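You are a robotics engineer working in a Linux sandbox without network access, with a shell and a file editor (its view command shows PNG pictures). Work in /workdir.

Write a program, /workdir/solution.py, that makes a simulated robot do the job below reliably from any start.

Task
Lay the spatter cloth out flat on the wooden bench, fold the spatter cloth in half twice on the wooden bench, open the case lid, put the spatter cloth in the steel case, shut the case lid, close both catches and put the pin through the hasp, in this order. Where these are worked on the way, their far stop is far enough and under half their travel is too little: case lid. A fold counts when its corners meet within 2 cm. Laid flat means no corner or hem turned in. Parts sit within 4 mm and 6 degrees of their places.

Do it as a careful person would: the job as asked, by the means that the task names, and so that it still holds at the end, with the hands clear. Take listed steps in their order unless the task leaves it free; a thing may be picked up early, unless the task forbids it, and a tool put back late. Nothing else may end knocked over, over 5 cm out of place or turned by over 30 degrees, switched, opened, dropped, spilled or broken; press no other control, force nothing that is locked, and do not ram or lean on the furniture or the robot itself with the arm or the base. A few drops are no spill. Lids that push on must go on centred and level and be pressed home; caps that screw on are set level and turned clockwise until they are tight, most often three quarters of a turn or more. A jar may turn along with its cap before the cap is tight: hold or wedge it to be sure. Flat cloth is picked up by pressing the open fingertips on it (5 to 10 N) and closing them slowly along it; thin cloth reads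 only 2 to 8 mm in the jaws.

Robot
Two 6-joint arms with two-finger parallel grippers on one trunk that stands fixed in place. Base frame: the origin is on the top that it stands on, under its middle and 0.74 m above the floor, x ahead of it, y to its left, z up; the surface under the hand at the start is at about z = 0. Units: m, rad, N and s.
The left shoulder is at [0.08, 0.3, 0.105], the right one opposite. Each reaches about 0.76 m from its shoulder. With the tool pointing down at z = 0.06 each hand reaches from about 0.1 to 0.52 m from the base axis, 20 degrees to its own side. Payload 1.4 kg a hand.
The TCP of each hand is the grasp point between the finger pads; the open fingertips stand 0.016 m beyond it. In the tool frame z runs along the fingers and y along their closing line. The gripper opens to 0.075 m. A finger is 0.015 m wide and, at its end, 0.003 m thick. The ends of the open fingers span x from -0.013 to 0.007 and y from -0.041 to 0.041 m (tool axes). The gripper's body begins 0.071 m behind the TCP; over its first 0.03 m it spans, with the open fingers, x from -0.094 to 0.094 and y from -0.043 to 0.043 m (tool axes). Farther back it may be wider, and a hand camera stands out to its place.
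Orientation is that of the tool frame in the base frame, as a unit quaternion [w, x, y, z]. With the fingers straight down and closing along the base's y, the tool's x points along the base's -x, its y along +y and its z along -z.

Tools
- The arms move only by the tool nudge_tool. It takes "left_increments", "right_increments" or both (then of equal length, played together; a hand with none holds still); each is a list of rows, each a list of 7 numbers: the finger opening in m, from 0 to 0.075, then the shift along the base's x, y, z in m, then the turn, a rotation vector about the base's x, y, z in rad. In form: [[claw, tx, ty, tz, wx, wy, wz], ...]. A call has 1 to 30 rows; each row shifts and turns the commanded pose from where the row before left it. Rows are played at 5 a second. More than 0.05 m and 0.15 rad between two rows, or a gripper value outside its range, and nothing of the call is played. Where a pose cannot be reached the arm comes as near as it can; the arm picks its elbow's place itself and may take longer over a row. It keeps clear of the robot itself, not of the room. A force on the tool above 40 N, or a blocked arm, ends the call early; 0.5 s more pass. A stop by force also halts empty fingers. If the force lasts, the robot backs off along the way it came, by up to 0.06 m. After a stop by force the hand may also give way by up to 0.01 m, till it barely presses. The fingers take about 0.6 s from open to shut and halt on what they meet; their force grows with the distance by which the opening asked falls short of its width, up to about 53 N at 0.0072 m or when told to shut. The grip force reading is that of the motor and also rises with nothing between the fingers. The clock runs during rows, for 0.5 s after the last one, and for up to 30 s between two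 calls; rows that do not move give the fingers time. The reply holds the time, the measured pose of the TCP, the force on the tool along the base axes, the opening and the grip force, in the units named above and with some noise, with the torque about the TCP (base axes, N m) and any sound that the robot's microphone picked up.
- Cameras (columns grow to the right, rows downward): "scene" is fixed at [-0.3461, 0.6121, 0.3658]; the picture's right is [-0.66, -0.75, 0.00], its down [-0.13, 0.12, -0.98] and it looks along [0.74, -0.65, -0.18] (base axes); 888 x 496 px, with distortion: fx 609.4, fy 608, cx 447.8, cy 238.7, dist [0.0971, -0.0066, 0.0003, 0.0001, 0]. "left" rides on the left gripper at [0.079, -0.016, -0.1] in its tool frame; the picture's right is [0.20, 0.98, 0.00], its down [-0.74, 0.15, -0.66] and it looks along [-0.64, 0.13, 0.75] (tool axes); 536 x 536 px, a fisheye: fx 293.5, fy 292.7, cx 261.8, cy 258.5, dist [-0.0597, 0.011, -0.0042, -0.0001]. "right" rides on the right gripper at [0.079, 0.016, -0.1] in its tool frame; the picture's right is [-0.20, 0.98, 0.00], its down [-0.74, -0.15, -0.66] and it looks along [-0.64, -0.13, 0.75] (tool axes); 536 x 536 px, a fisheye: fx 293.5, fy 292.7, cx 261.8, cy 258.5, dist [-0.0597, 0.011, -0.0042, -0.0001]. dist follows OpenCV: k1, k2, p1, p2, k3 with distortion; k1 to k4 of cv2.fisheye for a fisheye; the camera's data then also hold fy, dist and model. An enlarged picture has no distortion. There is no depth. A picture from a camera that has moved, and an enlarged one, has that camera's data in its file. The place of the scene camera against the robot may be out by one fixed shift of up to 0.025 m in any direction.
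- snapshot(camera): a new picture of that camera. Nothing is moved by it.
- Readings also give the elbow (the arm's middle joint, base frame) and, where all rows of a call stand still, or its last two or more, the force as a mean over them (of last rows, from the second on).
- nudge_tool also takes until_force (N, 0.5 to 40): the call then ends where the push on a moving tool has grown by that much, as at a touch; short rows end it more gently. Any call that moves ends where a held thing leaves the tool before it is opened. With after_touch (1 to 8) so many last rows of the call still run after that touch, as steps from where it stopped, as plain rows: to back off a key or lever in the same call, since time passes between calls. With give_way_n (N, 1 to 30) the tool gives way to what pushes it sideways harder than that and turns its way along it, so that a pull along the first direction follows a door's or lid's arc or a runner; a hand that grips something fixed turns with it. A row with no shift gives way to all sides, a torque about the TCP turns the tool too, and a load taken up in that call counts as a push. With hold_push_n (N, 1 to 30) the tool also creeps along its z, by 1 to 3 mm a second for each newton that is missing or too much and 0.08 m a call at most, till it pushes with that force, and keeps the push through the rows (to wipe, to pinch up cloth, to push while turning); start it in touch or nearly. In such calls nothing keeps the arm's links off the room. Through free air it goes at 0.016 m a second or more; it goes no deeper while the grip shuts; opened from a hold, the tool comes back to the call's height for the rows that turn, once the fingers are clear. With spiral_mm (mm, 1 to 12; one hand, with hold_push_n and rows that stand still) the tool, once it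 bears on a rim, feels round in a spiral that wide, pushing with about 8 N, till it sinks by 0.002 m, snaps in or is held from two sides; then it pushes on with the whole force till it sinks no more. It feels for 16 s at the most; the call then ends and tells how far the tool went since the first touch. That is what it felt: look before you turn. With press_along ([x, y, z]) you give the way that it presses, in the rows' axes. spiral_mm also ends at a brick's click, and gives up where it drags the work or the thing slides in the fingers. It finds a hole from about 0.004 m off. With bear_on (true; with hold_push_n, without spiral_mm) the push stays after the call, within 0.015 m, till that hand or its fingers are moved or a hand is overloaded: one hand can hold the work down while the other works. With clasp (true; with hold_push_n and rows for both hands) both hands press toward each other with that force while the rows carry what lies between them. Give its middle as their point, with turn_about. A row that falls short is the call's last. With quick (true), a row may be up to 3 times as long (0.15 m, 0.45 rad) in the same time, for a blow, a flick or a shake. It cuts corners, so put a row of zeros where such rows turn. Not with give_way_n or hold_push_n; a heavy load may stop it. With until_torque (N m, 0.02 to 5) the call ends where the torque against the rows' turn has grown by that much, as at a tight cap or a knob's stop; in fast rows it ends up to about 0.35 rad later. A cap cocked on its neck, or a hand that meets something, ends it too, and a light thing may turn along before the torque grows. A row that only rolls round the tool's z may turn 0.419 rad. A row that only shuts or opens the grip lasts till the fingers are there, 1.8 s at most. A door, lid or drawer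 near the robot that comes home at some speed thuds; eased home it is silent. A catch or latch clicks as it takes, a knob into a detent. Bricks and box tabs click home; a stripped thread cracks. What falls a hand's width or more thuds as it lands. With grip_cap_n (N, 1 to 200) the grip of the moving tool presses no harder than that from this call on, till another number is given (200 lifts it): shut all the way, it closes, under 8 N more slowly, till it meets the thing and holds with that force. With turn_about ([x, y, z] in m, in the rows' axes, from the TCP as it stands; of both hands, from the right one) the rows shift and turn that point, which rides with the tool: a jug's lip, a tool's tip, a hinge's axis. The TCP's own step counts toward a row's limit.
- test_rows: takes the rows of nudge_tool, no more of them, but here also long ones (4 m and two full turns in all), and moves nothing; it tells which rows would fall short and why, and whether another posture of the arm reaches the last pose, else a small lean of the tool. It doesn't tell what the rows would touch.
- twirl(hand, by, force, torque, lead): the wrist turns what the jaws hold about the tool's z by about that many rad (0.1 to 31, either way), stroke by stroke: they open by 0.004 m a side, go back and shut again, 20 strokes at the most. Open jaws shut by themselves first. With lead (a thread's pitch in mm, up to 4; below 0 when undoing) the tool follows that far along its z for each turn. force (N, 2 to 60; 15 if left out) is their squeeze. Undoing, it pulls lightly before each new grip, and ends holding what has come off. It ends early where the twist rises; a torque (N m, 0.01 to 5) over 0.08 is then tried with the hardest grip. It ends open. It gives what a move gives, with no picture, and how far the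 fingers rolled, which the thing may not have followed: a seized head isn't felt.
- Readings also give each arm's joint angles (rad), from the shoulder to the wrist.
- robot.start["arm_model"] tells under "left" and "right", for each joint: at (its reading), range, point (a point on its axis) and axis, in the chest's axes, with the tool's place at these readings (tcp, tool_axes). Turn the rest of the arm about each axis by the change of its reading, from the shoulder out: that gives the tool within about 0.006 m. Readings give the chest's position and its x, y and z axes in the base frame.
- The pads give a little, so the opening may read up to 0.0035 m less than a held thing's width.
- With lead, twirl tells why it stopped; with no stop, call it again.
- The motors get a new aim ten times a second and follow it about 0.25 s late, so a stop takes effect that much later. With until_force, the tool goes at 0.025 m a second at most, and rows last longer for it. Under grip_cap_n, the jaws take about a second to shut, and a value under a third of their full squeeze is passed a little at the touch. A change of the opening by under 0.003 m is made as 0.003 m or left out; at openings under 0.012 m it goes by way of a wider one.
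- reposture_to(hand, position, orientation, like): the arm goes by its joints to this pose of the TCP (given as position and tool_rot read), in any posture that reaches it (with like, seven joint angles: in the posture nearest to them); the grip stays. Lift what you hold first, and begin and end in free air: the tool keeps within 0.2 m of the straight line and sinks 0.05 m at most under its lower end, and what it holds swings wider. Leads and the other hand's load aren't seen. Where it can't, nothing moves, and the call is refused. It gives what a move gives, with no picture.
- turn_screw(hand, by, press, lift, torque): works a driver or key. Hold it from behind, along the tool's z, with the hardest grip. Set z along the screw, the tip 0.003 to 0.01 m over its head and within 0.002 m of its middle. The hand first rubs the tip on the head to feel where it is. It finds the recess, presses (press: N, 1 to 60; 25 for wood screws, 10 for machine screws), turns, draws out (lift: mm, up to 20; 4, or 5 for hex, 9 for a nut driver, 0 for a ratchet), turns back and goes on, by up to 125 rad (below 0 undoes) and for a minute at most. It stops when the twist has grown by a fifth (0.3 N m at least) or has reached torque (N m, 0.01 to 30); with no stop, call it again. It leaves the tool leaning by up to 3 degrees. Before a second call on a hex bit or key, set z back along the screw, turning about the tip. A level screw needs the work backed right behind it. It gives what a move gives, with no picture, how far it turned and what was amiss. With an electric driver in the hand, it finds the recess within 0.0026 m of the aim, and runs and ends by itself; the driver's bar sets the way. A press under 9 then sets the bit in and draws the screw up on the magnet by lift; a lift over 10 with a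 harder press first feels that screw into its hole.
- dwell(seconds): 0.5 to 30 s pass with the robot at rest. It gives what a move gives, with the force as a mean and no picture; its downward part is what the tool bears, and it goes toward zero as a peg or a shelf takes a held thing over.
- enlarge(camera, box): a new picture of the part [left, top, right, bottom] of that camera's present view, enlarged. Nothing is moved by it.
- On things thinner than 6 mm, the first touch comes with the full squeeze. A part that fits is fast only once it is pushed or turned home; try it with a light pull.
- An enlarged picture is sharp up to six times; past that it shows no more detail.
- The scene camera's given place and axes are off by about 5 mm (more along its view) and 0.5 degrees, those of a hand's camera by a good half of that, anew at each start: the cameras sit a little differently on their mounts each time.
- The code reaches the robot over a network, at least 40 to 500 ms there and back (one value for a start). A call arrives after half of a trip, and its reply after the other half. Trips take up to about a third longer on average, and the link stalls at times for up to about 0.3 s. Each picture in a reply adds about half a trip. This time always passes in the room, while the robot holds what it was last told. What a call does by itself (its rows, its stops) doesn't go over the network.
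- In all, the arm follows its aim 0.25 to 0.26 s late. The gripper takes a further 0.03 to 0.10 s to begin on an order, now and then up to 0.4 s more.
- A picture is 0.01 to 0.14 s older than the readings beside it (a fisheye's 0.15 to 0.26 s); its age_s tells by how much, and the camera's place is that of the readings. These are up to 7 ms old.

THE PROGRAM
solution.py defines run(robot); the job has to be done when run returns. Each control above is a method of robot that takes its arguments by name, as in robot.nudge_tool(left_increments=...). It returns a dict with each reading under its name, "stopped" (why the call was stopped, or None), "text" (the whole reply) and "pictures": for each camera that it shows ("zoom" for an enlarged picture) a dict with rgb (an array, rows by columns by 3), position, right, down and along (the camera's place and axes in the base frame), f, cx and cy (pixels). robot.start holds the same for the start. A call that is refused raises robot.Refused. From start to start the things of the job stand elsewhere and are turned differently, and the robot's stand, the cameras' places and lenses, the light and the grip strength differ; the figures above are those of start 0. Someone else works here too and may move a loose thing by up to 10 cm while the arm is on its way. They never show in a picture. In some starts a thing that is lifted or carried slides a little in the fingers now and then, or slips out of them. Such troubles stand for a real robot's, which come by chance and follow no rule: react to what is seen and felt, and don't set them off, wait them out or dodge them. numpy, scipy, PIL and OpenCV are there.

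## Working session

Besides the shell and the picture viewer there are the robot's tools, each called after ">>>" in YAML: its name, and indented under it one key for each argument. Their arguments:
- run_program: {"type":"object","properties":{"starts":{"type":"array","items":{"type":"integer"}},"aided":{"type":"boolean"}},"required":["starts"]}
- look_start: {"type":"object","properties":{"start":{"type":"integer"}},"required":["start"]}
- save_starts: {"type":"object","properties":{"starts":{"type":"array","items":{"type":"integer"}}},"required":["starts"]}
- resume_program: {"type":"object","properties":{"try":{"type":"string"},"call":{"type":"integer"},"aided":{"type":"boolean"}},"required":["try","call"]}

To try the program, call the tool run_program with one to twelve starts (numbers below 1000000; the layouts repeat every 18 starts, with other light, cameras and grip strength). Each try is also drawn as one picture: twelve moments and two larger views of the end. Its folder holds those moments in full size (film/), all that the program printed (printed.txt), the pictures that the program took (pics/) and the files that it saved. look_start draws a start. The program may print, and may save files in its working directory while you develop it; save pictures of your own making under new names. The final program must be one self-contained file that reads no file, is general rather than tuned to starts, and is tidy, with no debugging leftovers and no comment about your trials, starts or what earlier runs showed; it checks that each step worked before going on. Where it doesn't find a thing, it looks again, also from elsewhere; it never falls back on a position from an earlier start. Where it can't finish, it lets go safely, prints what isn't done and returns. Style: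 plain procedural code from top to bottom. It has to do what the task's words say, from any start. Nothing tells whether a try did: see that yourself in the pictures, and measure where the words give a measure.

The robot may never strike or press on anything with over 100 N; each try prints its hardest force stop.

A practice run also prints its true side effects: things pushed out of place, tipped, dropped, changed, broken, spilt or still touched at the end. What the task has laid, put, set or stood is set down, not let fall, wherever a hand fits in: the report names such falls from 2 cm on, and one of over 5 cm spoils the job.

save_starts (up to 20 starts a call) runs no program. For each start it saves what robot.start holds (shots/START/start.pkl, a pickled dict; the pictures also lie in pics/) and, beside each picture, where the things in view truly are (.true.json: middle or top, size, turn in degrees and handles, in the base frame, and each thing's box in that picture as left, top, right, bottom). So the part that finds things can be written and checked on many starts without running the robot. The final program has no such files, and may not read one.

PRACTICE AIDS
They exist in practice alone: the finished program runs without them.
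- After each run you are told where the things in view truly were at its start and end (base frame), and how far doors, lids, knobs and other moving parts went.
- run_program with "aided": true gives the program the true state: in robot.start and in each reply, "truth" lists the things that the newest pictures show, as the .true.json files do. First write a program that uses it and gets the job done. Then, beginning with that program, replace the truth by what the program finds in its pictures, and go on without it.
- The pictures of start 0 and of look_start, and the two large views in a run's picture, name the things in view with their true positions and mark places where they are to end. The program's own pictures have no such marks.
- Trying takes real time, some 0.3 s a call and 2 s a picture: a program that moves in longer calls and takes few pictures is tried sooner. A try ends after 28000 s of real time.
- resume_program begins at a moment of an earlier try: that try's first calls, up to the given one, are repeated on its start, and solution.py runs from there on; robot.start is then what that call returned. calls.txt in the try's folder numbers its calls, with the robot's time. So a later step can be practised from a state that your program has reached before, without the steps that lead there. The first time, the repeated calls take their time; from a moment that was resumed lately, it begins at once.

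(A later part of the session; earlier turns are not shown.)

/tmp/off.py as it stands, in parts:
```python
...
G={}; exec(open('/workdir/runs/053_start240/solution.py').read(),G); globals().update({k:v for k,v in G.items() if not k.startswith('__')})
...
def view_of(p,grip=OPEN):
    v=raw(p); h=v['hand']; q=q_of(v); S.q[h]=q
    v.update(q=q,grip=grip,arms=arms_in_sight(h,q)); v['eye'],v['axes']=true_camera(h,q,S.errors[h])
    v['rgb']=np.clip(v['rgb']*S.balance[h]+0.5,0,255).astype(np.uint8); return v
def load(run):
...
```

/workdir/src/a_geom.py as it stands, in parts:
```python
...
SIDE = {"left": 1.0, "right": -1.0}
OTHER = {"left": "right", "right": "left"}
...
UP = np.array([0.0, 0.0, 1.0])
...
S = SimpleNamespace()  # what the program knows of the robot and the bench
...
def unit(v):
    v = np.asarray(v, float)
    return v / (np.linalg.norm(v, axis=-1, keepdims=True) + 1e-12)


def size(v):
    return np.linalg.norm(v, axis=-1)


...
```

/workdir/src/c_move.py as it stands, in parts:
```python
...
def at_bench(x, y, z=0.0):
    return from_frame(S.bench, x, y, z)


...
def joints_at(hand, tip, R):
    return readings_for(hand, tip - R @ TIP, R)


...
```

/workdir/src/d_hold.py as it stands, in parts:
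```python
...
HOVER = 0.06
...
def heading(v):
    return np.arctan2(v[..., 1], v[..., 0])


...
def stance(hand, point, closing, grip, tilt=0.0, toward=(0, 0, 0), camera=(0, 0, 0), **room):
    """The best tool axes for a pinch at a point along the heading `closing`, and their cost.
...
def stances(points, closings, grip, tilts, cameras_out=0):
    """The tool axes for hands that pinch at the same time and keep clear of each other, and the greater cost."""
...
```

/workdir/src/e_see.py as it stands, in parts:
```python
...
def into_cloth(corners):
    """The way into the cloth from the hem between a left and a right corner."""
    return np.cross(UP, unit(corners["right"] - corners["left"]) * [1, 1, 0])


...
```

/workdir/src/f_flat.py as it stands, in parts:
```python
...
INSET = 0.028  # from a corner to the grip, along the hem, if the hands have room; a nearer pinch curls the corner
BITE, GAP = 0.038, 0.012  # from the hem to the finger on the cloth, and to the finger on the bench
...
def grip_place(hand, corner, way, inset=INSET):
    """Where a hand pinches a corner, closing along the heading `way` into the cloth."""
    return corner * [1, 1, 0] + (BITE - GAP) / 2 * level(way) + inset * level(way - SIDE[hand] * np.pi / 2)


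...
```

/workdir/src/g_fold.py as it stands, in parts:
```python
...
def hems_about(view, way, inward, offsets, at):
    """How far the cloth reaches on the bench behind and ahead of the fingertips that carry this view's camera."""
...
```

```bash
cd /workdir; cut -c1-130 /tmp/o239.txt /tmp/o243.txt /tmp/o240.txt; cat > /tmp/off6.py <<'E'
exec(open('/tmp/off5.py').read().split("if __name__=='__main__':\n    n=int")[0])
load('runs/053_start242'); S.lid_open=False
for xl,xr in ((-0.163,-0.161),(-0.163,-0.15),(-0.163,-0.14),(-0.15,-0.161),(-0.14,-0.14),(-0.13,-0.13),(-0.12,-0.12),(-0.1,-0.1)):
  for yl,yr in ((-0.188,-0.46),(-0.18,-0.48)):
    e={'left':at_bench(xl,yl),'right':at_bench(xr,yr)}; w=heading(into_cloth(e))
    p={h:grip_place(h,e[h],w) for h in SIDE}
    print(xl,xr,yl,yr,[round(stance(h,p[h],w,BITE+GAP,other=False)[1],2) for h in SIDE], round(stances(p,dict.fromkeys(SIDE,w),BITE+GAP,dict.fromkeys(SIDE,0))[1],2))
E
python3 /tmp/off6.py
```

```text
239 bench [ 0.321  0.094 -0.01 ] near {'left': np.float64(-0.17120541996626812), 'right': np.float64(-0.1612054199662681)}
   90 n3 sp 0.259 sd 0.204 dg 0.472 | [-0.088 -0.17 ]? [-0.043 -0.357]? span 0.192 cost 1.0 | 13@-0.8 16@-0.5
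  115 n2 sp 0.308 sd 0.232 dg 0.541 | [-0.025 -0.227]? [-0.092 -0.426] span 0.211 cost 1.2 | 13@-2.6 15@-1.1
  168 n4 sp 0.392 sd 0.216 dg 0.684 | [-0.096 -0.187]? [-0.137 -0.474] span 0.290 cost 0.1 | 9@-2.8 12@0.1
  224 n4 sp 0.402 sd 0.205 dg 0.669 | [-0.139 -0.206]? [-0.146 -0.471] span 0.265 cost 0.3 | 18@-2.5
  279 n4 sp 0.431 sd 0.224 dg 0.673 | [-0.145 -0.189]? [-0.142 -0.475] span 0.286 cost 0.3 | 9@-2.8 10@-2.8
  352 n4 sp 0.673 sd 0.426 dg 0.826 | [-0.178 -0.186]? [-0.182 -0.482]? span 0.296 cost 3.9 | 8@-2.7
  405 n4 sp 0.686 sd 0.475 dg 0.824 | [-0.19  -0.195]? [-0.191 -0.48 ]? span 0.285 cost 13.3 | 6@-2.7
  457 n4 sp 0.695 sd 0.468 dg 0.811 | [-0.191 -0.202]? [-0.196 -0.477]? span 0.275 cost 29.1 | 6@-2.7
  514 n4 sp 0.734 sd 0.475 dg 0.827 | [-0.213 -0.184]? [-0.197 -0.476]? span 0.292 cost 31.1 | 5@-2.7
  559 n4 sp 0.652 sd 0.442 dg 0.771 | [-0.169 -0.18 ] [-0.153 -0.477]? span 0.298 cost 0.1 | 5@-2.8 9@1.8
  629 n4 sp 0.719 sd 0.398 dg 0.828 | [-0.203 -0.173]? [-0.202 -0.477] span 0.304 cost 58.4 | 7@-2.5 15@-1.2
  682 n4 sp 0.713 sd 0.416 dg 0.827 | [-0.205 -0.183]? [-0.206 -0.477] span 0.294 cost 87.2 | 7@-2.5 15@-1.2
  737 n4 sp 0.712 sd 0.479 dg 0.770 | [-0.203 -0.179]? [-0.186 -0.478]? span 0.299 cost 6.0 | 7@-2.5
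  779 n4 sp 0.693 sd 0.458 dg 0.821 | [-0.162 -0.172] [-0.195 -0.474] span 0.305 cost 26.7 | 6@-2.6 7@0.1
  818 n4 sp 0.607 sd 0.435 dg 0.768 | [-0.123 -0.171]? [-0.155 -0.474] span 0.304 cost 0.2 | 10@-2.7 17@-1.2
  891 n3 sp 0.408 sd 0.370 dg 0.746 | [-0.026 -0.266] [ 0.022 -0.473]? span 0.213 cost 0.3 | 
  960 n4 sp 0.360 sd 0.349 dg 0.760 | [-0.137 -0.168]? [-0.168 -0.456] span 0.290 cost 8.0 | 
 1015 n4 sp 0.371 sd 0.346 dg 0.730 | [-0.154 -0.184]? [-0.167 -0.457]? span 0.273 cost 18.2 | 14@-3.1 19@1.3
 1066 n4 sp 0.380 sd 0.327 dg 0.743 | [-0.153 -0.183]? [-0.173 -0.471] span 0.288 cost 5.5 | 12@-3.1 12@0.0
 1095 n4 sp 0.375 sd 0.324 dg 0.738 | [-0.153 -0.186]? [-0.155 -0.472] span 0.286 cost 0.7 | 17@0.2 18@1.6
 1166 n4 sp 0.619 sd 0.451 dg 0.766 | [-0.198 -0.168] [-0.194 -0.465] span 0.297 cost 23.0 | 8@-2.6 9@-0.0
 1226 n4 sp 0.594 sd 0.467 dg 0.755 | [-0.2   -0.179]? [-0.194 -0.451]? span 0.272 cost 25.6 | 
 1285 n4 sp 0.614 sd 0.489 dg 0.767 | [-0.2   -0.187]? [-0.205 -0.455]? span 0.268 cost 78.1 | 20@1.7
 1341 n4 sp 0.604 sd 0.466 dg 0.762 | [-0.2   -0.186]? [-0.209 -0.47 ]? span 0.284 cost 99.0 | 9@-2.5
 1383 n4 sp 0.557 sd 0.467 dg 0.699 | [-0.149 -0.175] [-0.157 -0.484]? span 0.309 cost 0.5 | 10@2.0 10@-2.8
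 1454 n2 sp 0.367 sd 0.349 dg 0.677 | [ 0.009 -0.164] [ 0.03  -0.473]? span 0.309 cost 0.9 | 15@0.2
 1466 n2 sp 0.388 sd 0.373 dg 0.659 | [ 0.01  -0.165] [ 0.035 -0.472]? span 0.308 cost 0.8 | 16@1.8 17@0.2
 1492 n3 sp 0.322 sd 0.296 dg 0.622 | [-0.104 -0.286]? [-0.122 -0.418] span 0.133 cost 19.5 | 14@-1.6
 1548 n3 sp 0.346 sd 0.290 dg 0.688 | [-0.132 -0.325]? [-0.161 -0.457] span 0.135 cost 9.3 | 12@-1.7
 1610 n4 sp 0.340 sd 0.282 dg 0.673 | [-0.139 -0.307] [-0.171 -0.45 ] span 0.146 cost 18.4 | 10@-1.7 11@0.2
 1672 n4 sp 0.339 sd 0.256 dg 0.652 | [-0.145 -0.312] [-0.176 -0.455] span 0.146 cost 30.3 | 9@-1.7 11@0.2
 1704 n4 sp 0.343 sd 0.294 dg 0.672 | [-0.144 -0.313]? [-0.161 -0.457] span 0.145 cost 10.7 | 11@-1.7 15@-2.0
 1719 n4 sp 0.338 sd 0.260 dg 0.672 | [-0.147 -0.314] [-0.162 -0.457] span 0.145 cost 11.9 | 10@-1.7 11@0.1
 1779 n4 sp 0.355 sd 0.142 dg 0.707 | [-0.161 -0.195]? [-0.224 -0.326] span 0.145 cost 99.0 | 
 1818 n4 sp 0.335 sd 0.204 dg 0.656 | [-0.107 -0.204]? [-0.173 -0.324] span 0.137 cost 95.8 | 15@-1.0
 1840 n4 sp 0.341 sd 0.163 dg 0.683 | [-0.105 -0.203]? [-0.173 -0.323] span 0.138 cost 95.4 | 
 1900 n4 sp 0.367 sd 0.014 dg 0.742 | [-0.147 -0.178] [-0.214 -0.291] span 0.131 cost 99.0 | 10@-1.2 12@0.5
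 1918 n3 sp 0.372 sd 0.129 dg 0.732 | [-0.148 -0.177] [-0.215 -0.292] span 0.133 cost 99.0 | 11@0.5
243 bench [ 0.372  0.094 -0.   ] near {'left': np.float64(-0.22163916860516167), 'right': np.float64(-0.21163916860516166)}
  151 n2 sp 0.259 sd 0.234 dg 0.488 | [-0.148 -0.267] [-0.153 -0.341] span 0.075 cost 2.1 | 13@0.1
  173 n3 sp 0.309 sd 0.238 dg 0.500 | [-0.119 -0.253]? [-0.113 -0.441] span 0.188 cost 0.1 | 12@-2.9 16@-0.4
  234 n4 sp 0.467 sd 0.237 dg 0.702 | [-0.228 -0.169] [-0.18  -0.461] span 0.296 cost 0.2 | 5@-0.2 7@1.7
  276 n4 sp 0.499 sd 0.254 dg 0.733 | [-0.23  -0.157] [-0.183 -0.461] span 0.307 cost 0.1 | 8@-0.2 8@1.7
  334 n4 sp 0.503 sd 0.244 dg 0.691 | [-0.237 -0.195] [-0.203 -0.472] span 0.279 cost 0.2 | 7@-0.1 9@1.5
  378 n4 sp 0.487 sd 0.234 dg 0.713 | [-0.208 -0.173] [-0.187 -0.471] span 0.298 cost 0.1 | 6@-0.1 17@1.6
  463 n4 sp 0.713 sd 0.378 dg 0.781 | [-0.19  -0.157]? [-0.197 -0.487]? span 0.330 cost 0.0 | 
  523 n4 sp 0.708 sd 0.351 dg 0.767 | [-0.221 -0.185] [-0.191 -0.489]? span 0.305 cost 0.2 | 7@1.9
  580 n4 sp 0.710 sd 0.377 dg 0.760 | [-0.221 -0.184] [-0.186 -0.487]? span 0.305 cost 0.2 | 7@1.9
  652 n2 sp 0.378 sd 0.334 dg 0.696 | [-0.01  -0.175] [-0.014 -0.461]? span 0.286 cost 1.9 | 10@0.1 14@-1.1
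  664 n2 sp 0.384 sd 0.350 dg 0.695 | [-0.01 -0.18]? [-0.017 -0.471]? span 0.291 cost 3.4 | 11@-3.1 15@-1.2
  720 n4 sp 0.384 sd 0.391 dg 0.702 | [-0.199 -0.184] [ 0.    -0.459]? span 0.339 cost 0.0 | 11@2.6 14@1.4
  787 n4 sp 0.637 sd 0.391 dg 0.745 | [-0.214 -0.167]? [-0.218 -0.481] span 0.315 cost 1.0 | 
  850 n4 sp 0.673 sd 0.491 dg 0.760 | [-0.205 -0.151]? [-0.228 -0.477]? span 0.327 cost 3.5 | 
  912 n4 sp 0.653 sd 0.485 dg 0.755 | [-0.212 -0.174]? [-0.226 -0.473]? span 0.299 cost 2.5 | 6@-2.6 11@2.1
  940 n4 sp 0.645 sd 0.457 dg 0.727 | [-0.21  -0.169]? [-0.206 -0.472] span 0.303 cost 0.1 | 
 1010 n4 sp 0.390 sd 0.358 dg 0.692 | [-0.033 -0.144]? [-0.01  -0.479]? span 0.336 cost 4.7 | 12@3.1 14@3.1
 1042 n3 sp 0.379 sd 0.302 dg 0.706 | [-0.162 -0.265]? [-0.239 -0.343]? span 0.110 cost 99.0 | 
 1073 n3 sp 0.388 sd 0.323 dg 0.699 | [-0.193 -0.31 ]? [-0.234 -0.423]? span 0.120 cost 17.0 | 19@3.1
 1139 n4 sp 0.386 sd 0.332 dg 0.723 | [-0.237 -0.151] [-0.277 -0.298]? span 0.152 cost 68.5 | 10@1.8 14@1.9
 1188 n2 sp 0.394 sd 0.320 dg 0.720 | [-0.237 -0.19 ]? [-0.283 -0.308]? span 0.127 cost 76.6 | 
 1224 n3 sp 0.378 sd 0.310 dg 0.722 | [-0.237 -0.189]? [-0.285 -0.311] span 0.132 cost 71.0 | 
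 1276 n3 sp 0.355 sd 0.338 dg 0.681 | [-0.139 -0.175]? [-0.198 -0.303]? span 0.141 cost 2.7 | 
 1359 n3 sp 0.436 sd 0.399 dg 0.649 | [-0.211 -0.269]? [-0.214 -0.39 ]? span 0.121 cost 0.9 | 12@-1.7 14@-3.1
 1387 n4 sp 0.501 sd 0.474 dg 0.600 | [-0.207 -0.247] [-0.062 -0.465] span 0.262 cost 0.1 | 10@-0.6 10@-2.3
 1416 n3 sp 0.522 sd 0.472 dg 0.629 | [-0.102 -0.163] [-0.162 -0.425] span 0.269 cost 0.1 | 10@-1.4 10@0.2
 1450 n4 sp 0.455 sd 0.467 dg 0.552 | [-0.117 -0.206] [-0.211 -0.431] span 0.244 cost 0.5 | 12@0.4 17@-1.5
 1514 n4 sp 0.624 sd 0.458 dg 0.698 | [-0.18  -0.187]? [-0.21  -0.461] span 0.276 cost 0.8 | 15@-1.6 20@-2.1
 1585 n4 sp 0.665 sd 0.505 dg 0.723 | [-0.209 -0.189]? [-0.209 -0.465] span 0.276 cost 1.5 | 15@-1.7
 1646 n4 sp 0.673 sd 0.501 dg 0.738 | [-0.211 -0.184]? [-0.209 -0.467] span 0.283 cost 1.6 | 15@-1.7
 1694 n4 sp 0.670 sd 0.502 dg 0.737 | [-0.216 -0.187]? [-0.221 -0.476] span 0.289 cost 1.6 | 15@-1.6
 1756 n4 sp 0.669 sd 0.500 dg 0.736 | [-0.213 -0.189]? [-0.221 -0.469] span 0.280 cost 1.5 | 16@-1.6
240 bench [0.425 0.094 0.01 ] near {'left': np.float64(-0.2748004758055941), 'right': np.float64(-0.26480047580559407)}
   83 n3 sp 0.271 sd 0.241 dg 0.529 | [-0.043 -0.21 ] [-0.168 -0.281]? span 0.143 cost 99.0 | 17@1.7
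  108 n3 sp 0.350 sd 0.284 dg 0.511 | [-0.207 -0.308] [-0.167 -0.432] span 0.130 cost 3.2 | 12@-2.8 13@0.9
  166 n4 sp 0.497 sd 0.260 dg 0.686 | [-0.239 -0.19 ] [-0.23  -0.467] span 0.278 cost 0.5 | 7@-0.0 10@1.8
  234 n4 sp 0.961 sd 0.961 dg 0.969 | [-0.282 -0.19 ] [-0.283 -0.487] span 0.298 cost 2.6 | 3@-3.1 4@-1.5
  301 n4 sp 0.964 sd 0.956 dg 0.960 | [-0.277 -0.206] [-0.258 -0.502] span 0.296 cost 0.2 | 4@3.1 4@-1.6
  367 n3 sp 0.948 sd 0.937 dg 0.947 | [-0.274 -0.217] [-0.244 -0.512] span 0.296 cost 0.2 | 4@3.0 5@1.5
  436 n4 sp 0.908 sd 0.911 dg 0.942 | [-0.28  -0.197]? [-0.284 -0.475] span 0.278 cost 2.3 | 4@-3.1 5@-1.5
  493 n3 sp 0.926 sd 0.935 dg 0.944 | [-0.276 -0.186]? [-0.292 -0.471] span 0.286 cost 7.5 | 5@-1.5
  543 n4 sp 0.878 sd 0.857 dg 0.911 | [-0.252 -0.177] [-0.262 -0.476] span 0.298 cost 0.2 | 5@-3.1 5@-1.5
  616 n3 sp 0.956 sd 0.934 dg 0.957 | [-0.277 -0.182] [-0.279 -0.475]? span 0.293 cost 1.3 | 6@1.6
  653 n2 sp 0.931 sd 0.918 dg 0.939 | [-0.266 -0.175]? [-0.271 -0.472] span 0.297 cost 0.2 | 
  665 n2 sp 0.933 sd 0.921 dg 0.944 | [-0.264 -0.178] [-0.264 -0.472]? span 0.294 cost 0.6 | 4@1.6
  730 n4 sp 0.509 sd 0.542 dg 0.728 | [-0.137 -0.203] [-0.132 -0.476] span 0.273 cost 0.1 | 6@-0.0 9@-3.1
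  807 n4 sp 0.915 sd 0.918 dg 0.945 | [-0.29 -0.19]? [-0.282 -0.488]? span 0.298 cost 2.6 | 6@3.0 7@3.0
  864 n3 sp 0.951 sd 0.894 dg 0.933 | [-0.278 -0.189]? [-0.284 -0.48 ]? span 0.291 cost 2.8 | 
  916 n4 sp 0.905 sd 0.835 dg 0.916 | [-0.263 -0.187]? [-0.264 -0.483] span 0.296 cost 0.3 | 5@3.0 5@-1.7
  996 n4 sp 0.507 sd 0.418 dg 0.741 | [-0.11  -0.171]? [-0.142 -0.464] span 0.294 cost 0.1 | 8@3.1 10@0.1
 1074 n2 sp 0.956 sd 0.948 dg 0.969 | [-0.272 -0.178]? [-0.282 -0.47 ] span 0.292 cost 1.8 | 
 1085 n2 sp 0.966 sd 0.957 dg 0.972 | [-0.275 -0.178] [-0.276 -0.467]? span 0.289 cost 0.7 | 
 1136 n4 sp 0.802 sd 0.676 dg 0.870 | [-0.252 -0.181] [-0.246 -0.48 ] span 0.299 cost 0.2 | 6@-0.0 7@-2.9
 1206 n4 sp 0.955 sd 0.957 dg 0.969 | [-0.275 -0.178]? [-0.279 -0.472] span 0.294 cost 1.2 | 5@-1.5 6@-3.1
 1272 n2 sp 0.965 sd 0.942 dg 0.950 | [-0.27  -0.184]? [-0.282 -0.472] span 0.288 cost 2.0 | 
 1284 n2 sp 0.972 sd 0.941 dg 0.969 | [-0.275 -0.182] [-0.278 -0.472]? span 0.290 cost 1.1 | 
 1293 n4 sp 0.969 sd 0.927 dg 0.965 | [-0.276 -0.18 ] [-0.279 -0.47 ]? span 0.290 cost 1.2 | 6@1.6 6@-3.1
 1355 n4 sp 0.936 sd 0.928 dg 0.953 | [-0.266 -0.18 ] [-0.266 -0.474]? span 0.294 cost 0.0 | 6@-3.1 7@1.6
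 1410 n3 sp 0.942 sd 0.944 dg 0.959 | [-0.266 -0.182] [-0.268 -0.477] span 0.295 cost 0.0 | 5@0.0 5@1.6
 1494 n3 sp 0.973 sd 0.957 dg 0.972 | [-0.279 -0.179] [-0.278 -0.473]? span 0.294 cost 1.1 | 6@3.1 6@1.6
-0.163 -0.161 -0.188 -0.46 [np.float64(0.0), np.float64(0.18)] 11.27
-0.163 -0.161 -0.18 -0.48 [np.float64(0.0), np.float64(0.45)] 12.28
-0.163 -0.15 -0.188 -0.46 [np.float64(0.0), np.float64(0.05)] 5.36
-0.163 -0.15 -0.18 -0.48 [np.float64(0.0), np.float64(0.12)] 0.75
-0.163 -0.14 -0.188 -0.46 [np.float64(0.0), np.float64(0.04)] 5.09
-0.163 -0.14 -0.18 -0.48 [np.float64(0.0), np.float64(0.04)] 0.27
-0.15 -0.161 -0.188 -0.46 [np.float64(0.0), np.float64(0.13)] 8.0
-0.15 -0.161 -0.18 -0.48 [np.float64(0.0), np.float64(0.31)] 9.41
-0.14 -0.14 -0.188 -0.46 [np.float64(0.0), np.float64(0.04)] 4.62
-0.14 -0.14 -0.18 -0.48 [np.float64(0.0), np.float64(0.04)] 0.25
-0.13 -0.13 -0.188 -0.46 [np.float64(0.0), np.float64(0.04)] 4.35
-0.13 -0.13 -0.18 -0.48 [np.float64(0.0), np.float64(0.04)] 0.24
-0.12 -0.12 -0.188 -0.46 [np.float64(0.0), np.float64(0.04)] 4.1
-0.12 -0.12 -0.18 -0.48 [np.float64(0.0), np.float64(0.05)] 0.23
-0.1 -0.1 -0.188 -0.46 [np.float64(0.0), np.float64(0.05)] 3.76
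-0.1 -0.1 -0.18 -0.48 [np.float64(0.0), np.float64(0.05)] 0.21
```

View /tmp/f240.png

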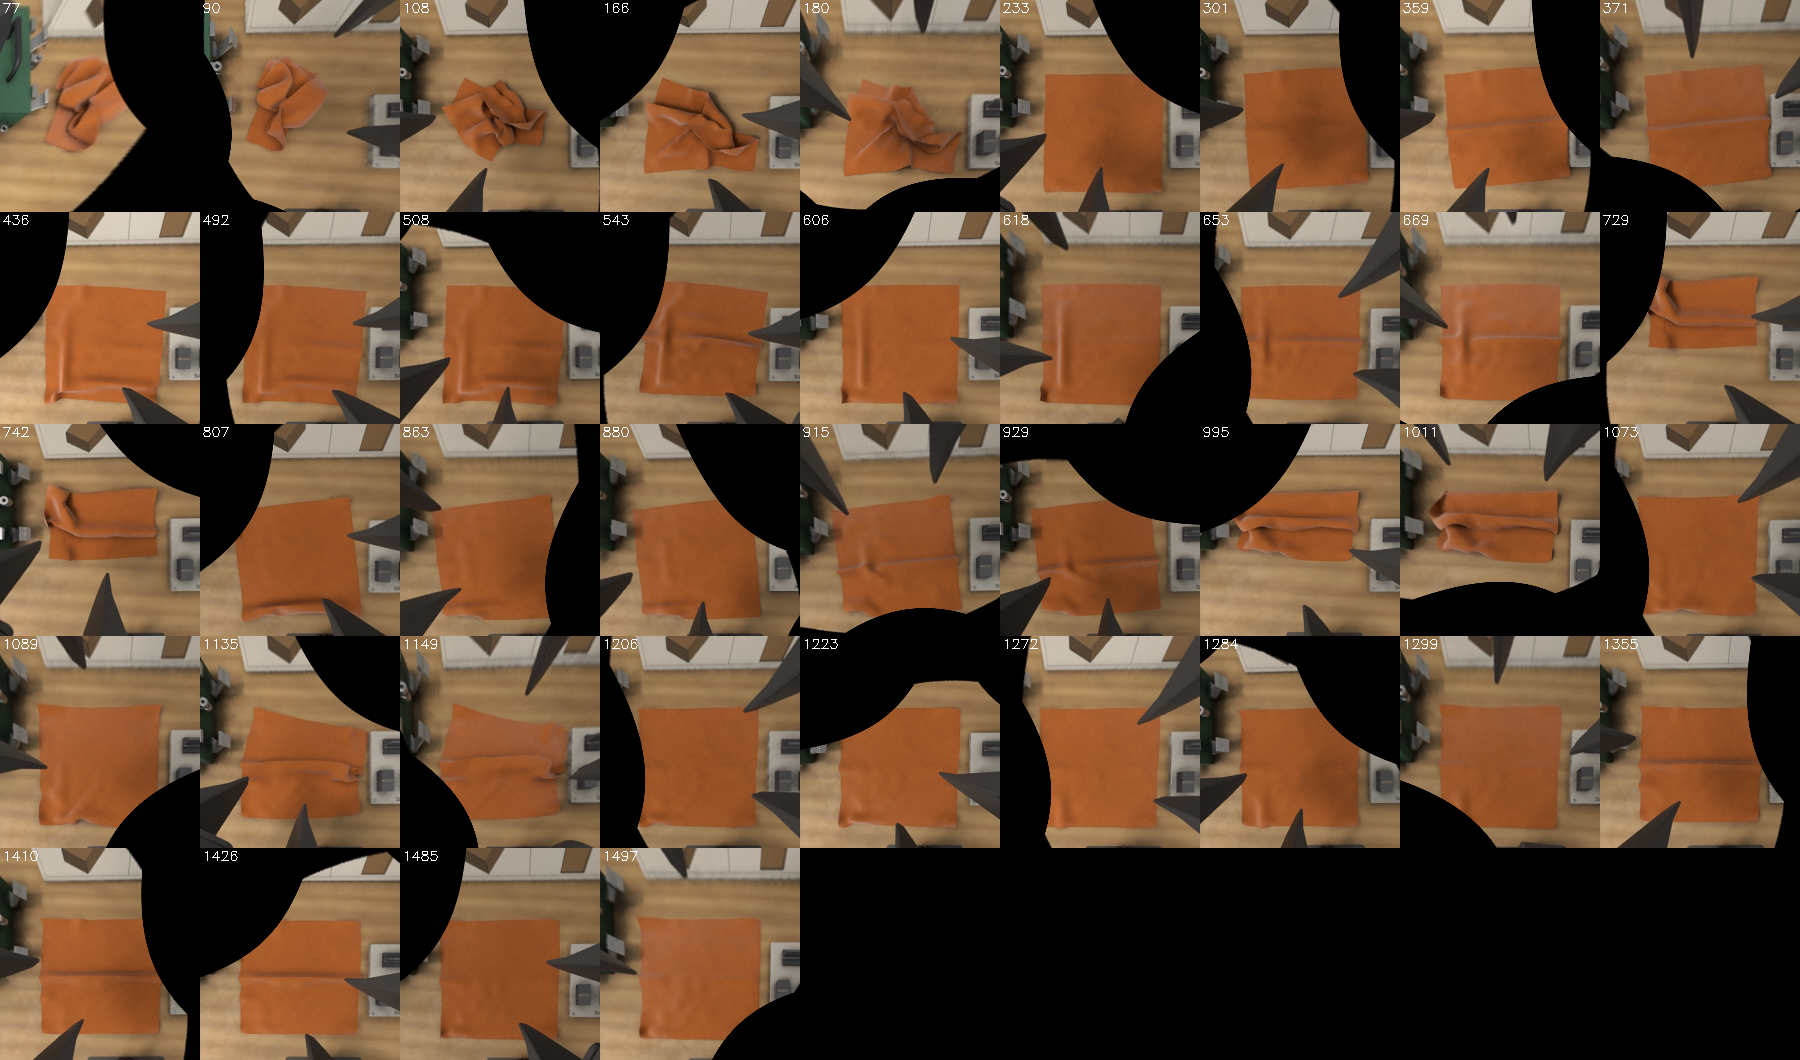

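```bash
cd /workdir; ls runs/051_start*/ | head -12; f=$(ls runs/051_start*/*.txt | grep -v -e calls -e printed | head -1); echo $f; for d in runs/049_start* runs/050_start* runs/051_start*; do echo "== $d"; cat $d/log*.txt $d/printed.txt 2>/dev/null | grep -E "SWAP|LAY|flat\?| hem | turn " | awk '/flat\?/{sp=$0; next} / hem /{if(!h)h=$0; next} {print substr(sp,1,22) " | " substr(h,1,26) " | " substr($0,1,30); h=""}' | head -14; done 2>&1 | cut -c1-100 | head -150
```

```text
runs/051_start218/:
calls.txt
film
film.png
log.pkl
log.txt
pics
printed.txt
solution.py

runs/051_start220/:
calls.txt
runs/051_start218/log.txt
== runs/049_start204
== runs/050_start198
[17 t=25 w=38] flat? 0 |  | [17 t=25 w=38] turn 1.699 0.00
[71 t=121 w=243] flat? |  | [89 t=147 w=293] LAY True True
== runs/050_start199
[15 t=27 w=38] flat? 0 |  | [15 t=27 w=39] turn 2.3 0.0101
[73 t=134 w=272] flat? |  | [87 t=162 w=337] LAY True True
== runs/050_start201
[17 t=27 w=40] flat? 0 |  | [17 t=27 w=40] turn 1.935 0.00
[133 t=234 w=467] flat |  | [149 t=269 w=550] LAY True Fal
== runs/050_start202
[15 t=20 w=35] flat? 0 |  | [15 t=20 w=35] turn 1.916 0.00
[15 t=20 w=35] flat? 0 |  | [31 t=50 w=109] turn 0.7121 0.
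== runs/050_start204
[15 t=19 w=30] flat? 0 |  | [15 t=19 w=31] turn 2.3 0.0109
[73 t=112 w=240] flat? |  | [90 t=138 w=317] LAY True True
== runs/050_start205
[15 t=20 w=34] flat? 0 |  | [15 t=20 w=34] turn 2.3 0.0102
[15 t=20 w=34] flat? 0 |  | [31 t=51 w=100] turn 0.8442 0.
[84 t=134 w=278] flat? |  | [104 t=162 w=344] LAY True Tru
== runs/050_start206
[15 t=25 w=38] flat? 0 |  | [15 t=25 w=39] turn 1.898 0.00
[104 t=190 w=376] flat |  | [119 t=218 w=469] LAY True Tru
== runs/050_start207
[41 t=72 w=103] flat?  |  | [41 t=72 w=103] turn 1.902 0.0
[161 t=300 w=564] flat |  | [176 t=328 w=631] LAY True Tru
== runs/050_start210
[15 t=25 w=37] flat? 0 |  | [15 t=25 w=38] turn 2.011 0.00
[107 t=183 w=352] flat | [66 t=117 w=220] hem 11.26 | [123 t=211 w=441] LAY True Tru
== runs/050_start211
[45 t=73 w=104] flat?  |  | [45 t=73 w=104] turn 2.16 0.00
[141 t=234 w=426] flat |  | [157 t=259 w=493] LAY True Fal
[242 t=426 w=789] flat |  | [260 t=456 w=840] LAY True Tru
== runs/050_start214
[15 t=25 w=35] flat? 0 |  | [15 t=25 w=35] turn 2.3 0.0113
[69 t=120 w=248] flat? |  | [87 t=148 w=319] LAY True True
[178 t=318 w=648] flat | [113 t=200 w=449] hem 4.87 | [193 t=343 w=702] LAY True Tru
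== runs/050_start215
[15 t=23 w=33] flat? 0 |  | [15 t=23 w=33] turn 2.081 0.00
[70 t=114 w=246] flat? |  | [86 t=141 w=317] LAY True True
== runs/051_start218
[81 t=152 w=219] flat? |  | [81 t=152 w=220] turn 1.686 0.
[213 t=383 w=616] flat |  | [230 t=409 w=674] LAY True Fal
== runs/051_start220
[59 t=103 w=146] flat? |  | [59 t=103 w=146] turn 1.931 0.
[116 t=207 w=335] flat |  | [133 t=246 w=437] LAY True Tru
== runs/051_start221
[59 t=108 w=167] flat? |  | [59 t=108 w=167] turn 2.3 0.01
[154 t=267 w=480] flat |  | [172 t=308 w=579] LAY True Fal
[197 t=359 w=713] flat | [197 t=359 w=713] hem 9.59 | [197 t=359 w=713] turn 2.3 0.0
[213 t=390 w=774] flat | [213 t=390 w=774] hem 8.90 | [231 t=417 w=841] LAY True Tru
[325 t=583 w=1229] fla | [261 t=475 w=979] hem 5.25 | [342 t=618 w=1314] SWAP True F
[364 t=662 w=1432] fla | [364 t=662 w=1432] hem 7.2 | [380 t=695 w=1517] LAY True Tr
[524 t=947 w=2043] fla |  | [540 t=974 w=2098] LAY True Tr
== runs/051_start224
[59 t=108 w=166] flat? |  | [59 t=108 w=167] turn 1.892 0.
[147 t=267 w=471] flat |  | [162 t=295 w=549] LAY True Tru
[231 t=424 w=786] flat | [191 t=354 w=684] hem 3.40 | [231 t=424 w=786] SWAP False F
== runs/051_start225
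[88 t=178 w=249] flat? |  | [88 t=178 w=249] turn 1.916 0.
[146 t=296 w=477] flat |  | [164 t=330 w=559] LAY True Tru
[269 t=572 w=1108] fla |  | [284 t=599 w=1193] LAY True Tr
== runs/051_start226
[60 t=90 w=146] flat?  |  | [60 t=90 w=147] turn 2.3 0.010
[113 t=174 w=328] flat |  | [131 t=200 w=391] LAY True Tru
== runs/051_start227
[61 t=120 w=173] flat? |  | [61 t=120 w=174] turn 1.746 0.
[157 t=286 w=465] flat |  | [172 t=320 w=544] LAY True Tru
== runs/051_start229
[88 t=146 w=210] flat? |  | [88 t=146 w=210] turn 2.152 0.
[184 t=315 w=509] flat |  | [199 t=345 w=581] LAY True Fal
== runs/051_start230
[59 t=108 w=160] flat? |  | [59 t=108 w=161] turn 1.857 0.
[151 t=261 w=440] flat |  | [166 t=281 w=489] LAY True Tru
[231 t=387 w=678] flat | [192 t=330 w=585] hem 3.47 | [231 t=387 w=678] SWAP False F
[319 t=535 w=939] flat |  | [319 t=535 w=939] LAY False Fa
== runs/051_start231
[59 t=105 w=160] flat? |  | [59 t=105 w=160] turn 2.3 0.01
[150 t=247 w=418] flat |  | [167 t=272 w=474] LAY True Tru
[290 t=482 w=873] flat |  | [308 t=517 w=939] LAY True Tru
[433 t=722 w=1399] fla |  | [452 t=754 w=1461] LAY True Tr
== runs/051_start232
[59 t=96 w=156] flat?  |  | [59 t=96 w=156] turn 2.3 0.011
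[112 t=181 w=336] flat |  | [127 t=203 w=387] LAY True Tru
== runs/051_start233
[61 t=108 w=172] flat? |  | [61 t=108 w=173] turn 2.072 0.
[61 t=108 w=172] flat? |  | [76 t=140 w=245] turn 0.6671 0
[132 t=246 w=426] flat |  | [147 t=279 w=522] LAY True Tru
```

```bash
cd /workdir; cat > /tmp/off7.py <<'E'
exec(open('/tmp/off5.py').read().split("if __name__=='__main__':\n    n=int")[0])
def st(points, closings, grip, tilts, apart, order=("left","right","left"),cameras_out=0):
    axes, costs, other = {}, {}, False
    for hand in order:
        across = points[OTHER[hand]] - points[hand]
        toward = unit(across) * max(0, 6 * (apart - size(across)))
        axes[hand], costs[hand] = stance(hand, points[hand], closings[hand], grip, tilts[hand], toward, -cameras_out * unit(across), other=other)
        other = joints_at(hand, points[hand] + HOVER / 2 * UP, axes[hand])
    return axes, max(costs.values())
cases={242:[(-.163,-.188,-.161,-.46),(-.171,-.183,-.154,-.452),(-.155,-.183,-.15,-.452),(-.136,-.169,-.166,-.461),(-.157,-.203,-.135,-.472),(-.15,-.261,-.125,-.48),(-.179,-.162,-.19,-.449)],
239:[(-.137,-.168,-.168,-.456),(-.154,-.184,-.167,-.457),(-.178,-.186,-.182,-.482),(-.19,-.195,-.191,-.48),(-.132,-.325,-.161,-.457)]}
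for n in cases:
  load(f'runs/053_start{n}'); S.lid_open=False
  for xl,yl,xr,yr in cases[n]:
    e={'left':at_bench(xl,yl),'right':at_bench(xr,yr)}; w=heading(into_cloth(e)); W=dict.fromkeys(SIDE,w); T=dict.fromkeys(SIDE,0); span=size(e['left']-e['right'])
    r=[]
    for ins in (np.clip((span-0.205)/2,0.018,INSET),0.018):
        p={h:grip_place(h,e[h],w,ins) for h in SIDE}
        r+=['alone %.1f'%max(stance(h,p[h],w,.05,other=False)[1] for h in SIDE)]
        r+=['%.1f'%st(p,W,.05,T,a)[1] for a in (0.205,0.25,0.29)]
        a,c=st(p,W,.05,T,0.205,("right","left","right"))
        r+=['RLR %.1f'%c,'cam %.1f'%st(p,W,.05,T,0.205,cameras_out=1)[1],'|']
    print(n,(xl,yl,xr,yr),*r, a['left'][:,2],a['right'][:,2])
E
time python3 /tmp/off7.py
```

```text
242 (-0.163, -0.188, -0.161, -0.46) alone 0.2 11.3 1.7 0.9 RLR 2.8 cam 11.3 | alone 0.3 11.8 2.8 0.9 RLR 1.5 cam 11.8 | [ 0.239 -0.638 -0.732] [-0.027 -0.342 -0.939]
242 (-0.171, -0.183, -0.154, -0.452) alone 0.1 8.0 1.3 0.4 RLR 0.5 cam 8.0 | alone 0.1 2.0 1.9 0.4 RLR 0.3 cam 2.0 | [ 0.036 -0.563 -0.825] [-0.003 -0.149 -0.989]
242 (-0.155, -0.183, -0.15, -0.452) alone 0.0 7.4 0.2 0.2 RLR 0.3 cam 7.4 | alone 0.0 0.7 0.3 0.2 RLR 0.3 cam 0.7 | [ 0.047 -0.432 -0.9  ] [ 0.002 -0.1   -0.995]
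242 (-0.136, -0.169, -0.166, -0.461) alone 0.1 16.3 4.2 0.9 RLR 4.2 cam 16.3 | alone 0.3 2.6 2.6 1.3 RLR 5.3 cam 4.5 | [ 0.224 -0.644 -0.732] [-0.073 -0.383 -0.921]
242 (-0.157, -0.203, -0.135, -0.472) alone 0.0 7.9 0.1 0.1 RLR 0.1 cam 7.9 | alone 0.0 0.6 0.1 0.1 RLR 0.0 cam 0.6 | [ 0.016 -0.198 -0.98 ] [ 0. -0. -1.]
242 (-0.15, -0.261, -0.125, -0.48) alone 0.0 5.0 0.1 0.2 RLR 0.1 cam 5.0 | alone 0.0 5.0 0.1 0.2 RLR 0.1 cam 5.0 | [ 0.055 -0.476 -0.878] [ 0.006 -0.05  -0.999]
242 (-0.179, -0.162, -0.19, -0.449) alone 24.9 95.4 64.3 37.9 RLR 89.0 cam 158.9 | alone 21.2 67.7 67.7 35.2 RLR 21.2 cam 67.7 | [-0.024 -0.644 -0.765] [-0.115 -0.372 -0.921]
239 (-0.137, -0.168, -0.168, -0.456) alone 0.7 8.1 3.2 0.8 RLR 4.0 cam 11.3 | alone 0.5 2.2 2.2 0.6 RLR 0.5 cam 3.3 | [-0.017 -0.148 -0.989] [-0.003  0.05  -0.999]
239 (-0.154, -0.184, -0.167, -0.457) alone 0.6 18.2 1.5 0.8 RLR 0.6 cam 18.2 | alone 0.4 6.4 2.7 0.4 RLR 0.4 cam 9.5 | [-0.011 -0.198 -0.98 ] [-0.006  0.05  -0.999]
239 (-0.178, -0.186, -0.182, -0.482) alone 3.9 3.9 3.9 4.0 RLR 3.9 cam 6.4 | alone 4.1 5.5 5.5 5.6 RLR 4.1 cam 6.1 | [-0.008 -0.343 -0.939] [-0.213 -0.43  -0.878]
239 (-0.19, -0.195, -0.191, -0.48) alone 13.3 13.3 13.3 13.3 RLR 13.3 cam 24.4 | alone 17.3 17.3 17.3 17.3 RLR 17.3 cam 24.1 | [-0.004 -0.295 -0.955] [-0.061  0.136 -0.989]
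239 (-0.132, -0.325, -0.161, -0.457) alone 0.3 9.5 8.0 8.2 RLR 77.3 cam 9.5 | alone 0.3 9.5 8.0 8.2 RLR 77.3 cam 9.5 | [ 0.142 -0.667 -0.732] [ 0.034  0.146 -0.989]
real	0m23.385s
user	0m22.507s
sys	0m1.014s
```

```bash
cd /workdir; cat > /tmp/off8.py <<'E'
exec(open('/tmp/off.py').read().split("if __name__")[0])
import re
n=int(sys.argv[1]); run=f'runs/053_start{n}'; s=load(run); out=[]
for l in open(run+'/printed.txt'):
    if 'cloth lies flat' not in l: continue
    t0=float(l.split()[0]); ps=[x for x in s if x[0][1]>t0+1][:6]
    for k in (2,4):
        pair=[p for _,p in ps[k:k+2]]
        if len(pair)<2 or 'left' not in pair[0]: continue
        vs=[view_of(p,0.002) for p in pair]; vs=[view_of(p,0.002) for p in pair]
        tips={h:G['tip_pose'](h)[0] for h in SIDE}; way=into_cloth(tips); r=f'{n} {t0:5.0f} {"pinch" if k==2 else "tent "}'
        for v in vs:
            h=v['hand']; r+=' | '+h[0]
            for at,top in ((-0.015,0.09),(0.015,0.11)):
                b,a=hems_about(v,way,SIDE[h]*np.cross(way,UP),np.arange(0,top,0.005),at); r+=' [%5.1f %3.0f]'%(1000*(a-b),1000*(a+b))
        out.append(r)
print('\n'.join(out))
E
for n in 234 235 236 237 238 240 241 244 245; do OMP_NUM_THREADS=1 python3 /tmp/off8.py $n > /tmp/o$n.txt 2>&1 & done; wait; for n in 234 235 236 237 238 240 241 244 245; do grep -v ^case /tmp/o$n.txt; done; grep -h "Trying" runs/053_start2{34,35,36,38,44,45}/printed.txt
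```

```text
234   307 pinch | l [ -1.7 267] [ -2.5 268] | r [ -3.3 256] [ -3.6 262]
234   307 tent  | l [ -2.8 186] [ -3.4 188] | r [  4.0 199] [  2.5 201]
235   745 pinch | l [ -0.9 265] [ -0.5 267] | r [ -1.9 264] [ -1.8 265]
235   745 tent  | l [  0.8 204] [  1.4 204] | r [ -0.0 195] [  0.9 197]
236  1145 pinch | l [  4.5 268] [  4.0 267] | r [-10.1 262] [-10.1 263]
236  1145 tent  | l [  4.0 197] [  3.5 197] | r [  2.6 196] [  1.9 197]
236  1475 pinch | l [  9.6 267] [  6.8 266] | r [ -8.4 262] [ -8.9 264]
236  1475 tent  | l [  9.8 208] [  7.3 208] | r [ -0.7 200] [ -0.7 202]
237   866 pinch | l [  6.9 274] [  7.5 275] | r [-13.5 250] [ -8.8 253]
238   272 pinch | l [ -2.4 263] [ -3.1 264] | r [-11.3 261] [ -8.8 262]
238   272 tent  | l [  0.0 203] [  0.0 203] | r [  0.8 196] [  1.6 197]
240   245 pinch | l [ -2.4 265] [ -1.6 271] | r [-14.6 296] [-14.4 293]
240   311 pinch | l [  0.8 265] [  2.0 265] | r [  0.4 246] [ -0.5 248]
240  1089 pinch | l [ 19.0 280] [ 12.4 273] | r [-17.8 237] [-17.5 241]
240  1302 pinch | l [ 16.7 281] [ 13.8 276] | r [  1.5 252] [ -0.4 252]
240  1502 pinch | l [ 16.6 279] [ 13.6 274] | r [  3.3 253] [  1.2 253]
241   490 pinch | l [ -2.8 253] [ -3.3 256] | r [ -6.8 260] [ -4.5 263]
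241   490 tent  | l [ -6.7 200] [ -5.2 202] | r [  0.2 207] [ -0.6 207]
244   296 pinch | l [  7.8 257] [  4.7 257] | r [-13.5 256] [-11.0 259]
244   296 tent  | l [  6.1 187] [  3.7 187] | r [ -5.3 197] [ -2.7 197]
245   631 pinch | l [  0.3 279] [  2.5 278] | r [  6.5 267] [  4.1 267]
245   631 tent  | l [  3.2 208] [  3.4 208] | r [  2.3 203] [  2.4 204]
 746 s  Trying again: the right arm met something on its way.
1261 s  Trying again: not both layers were pinched up.
1283 s  Trying again: the corners do not meet.
```

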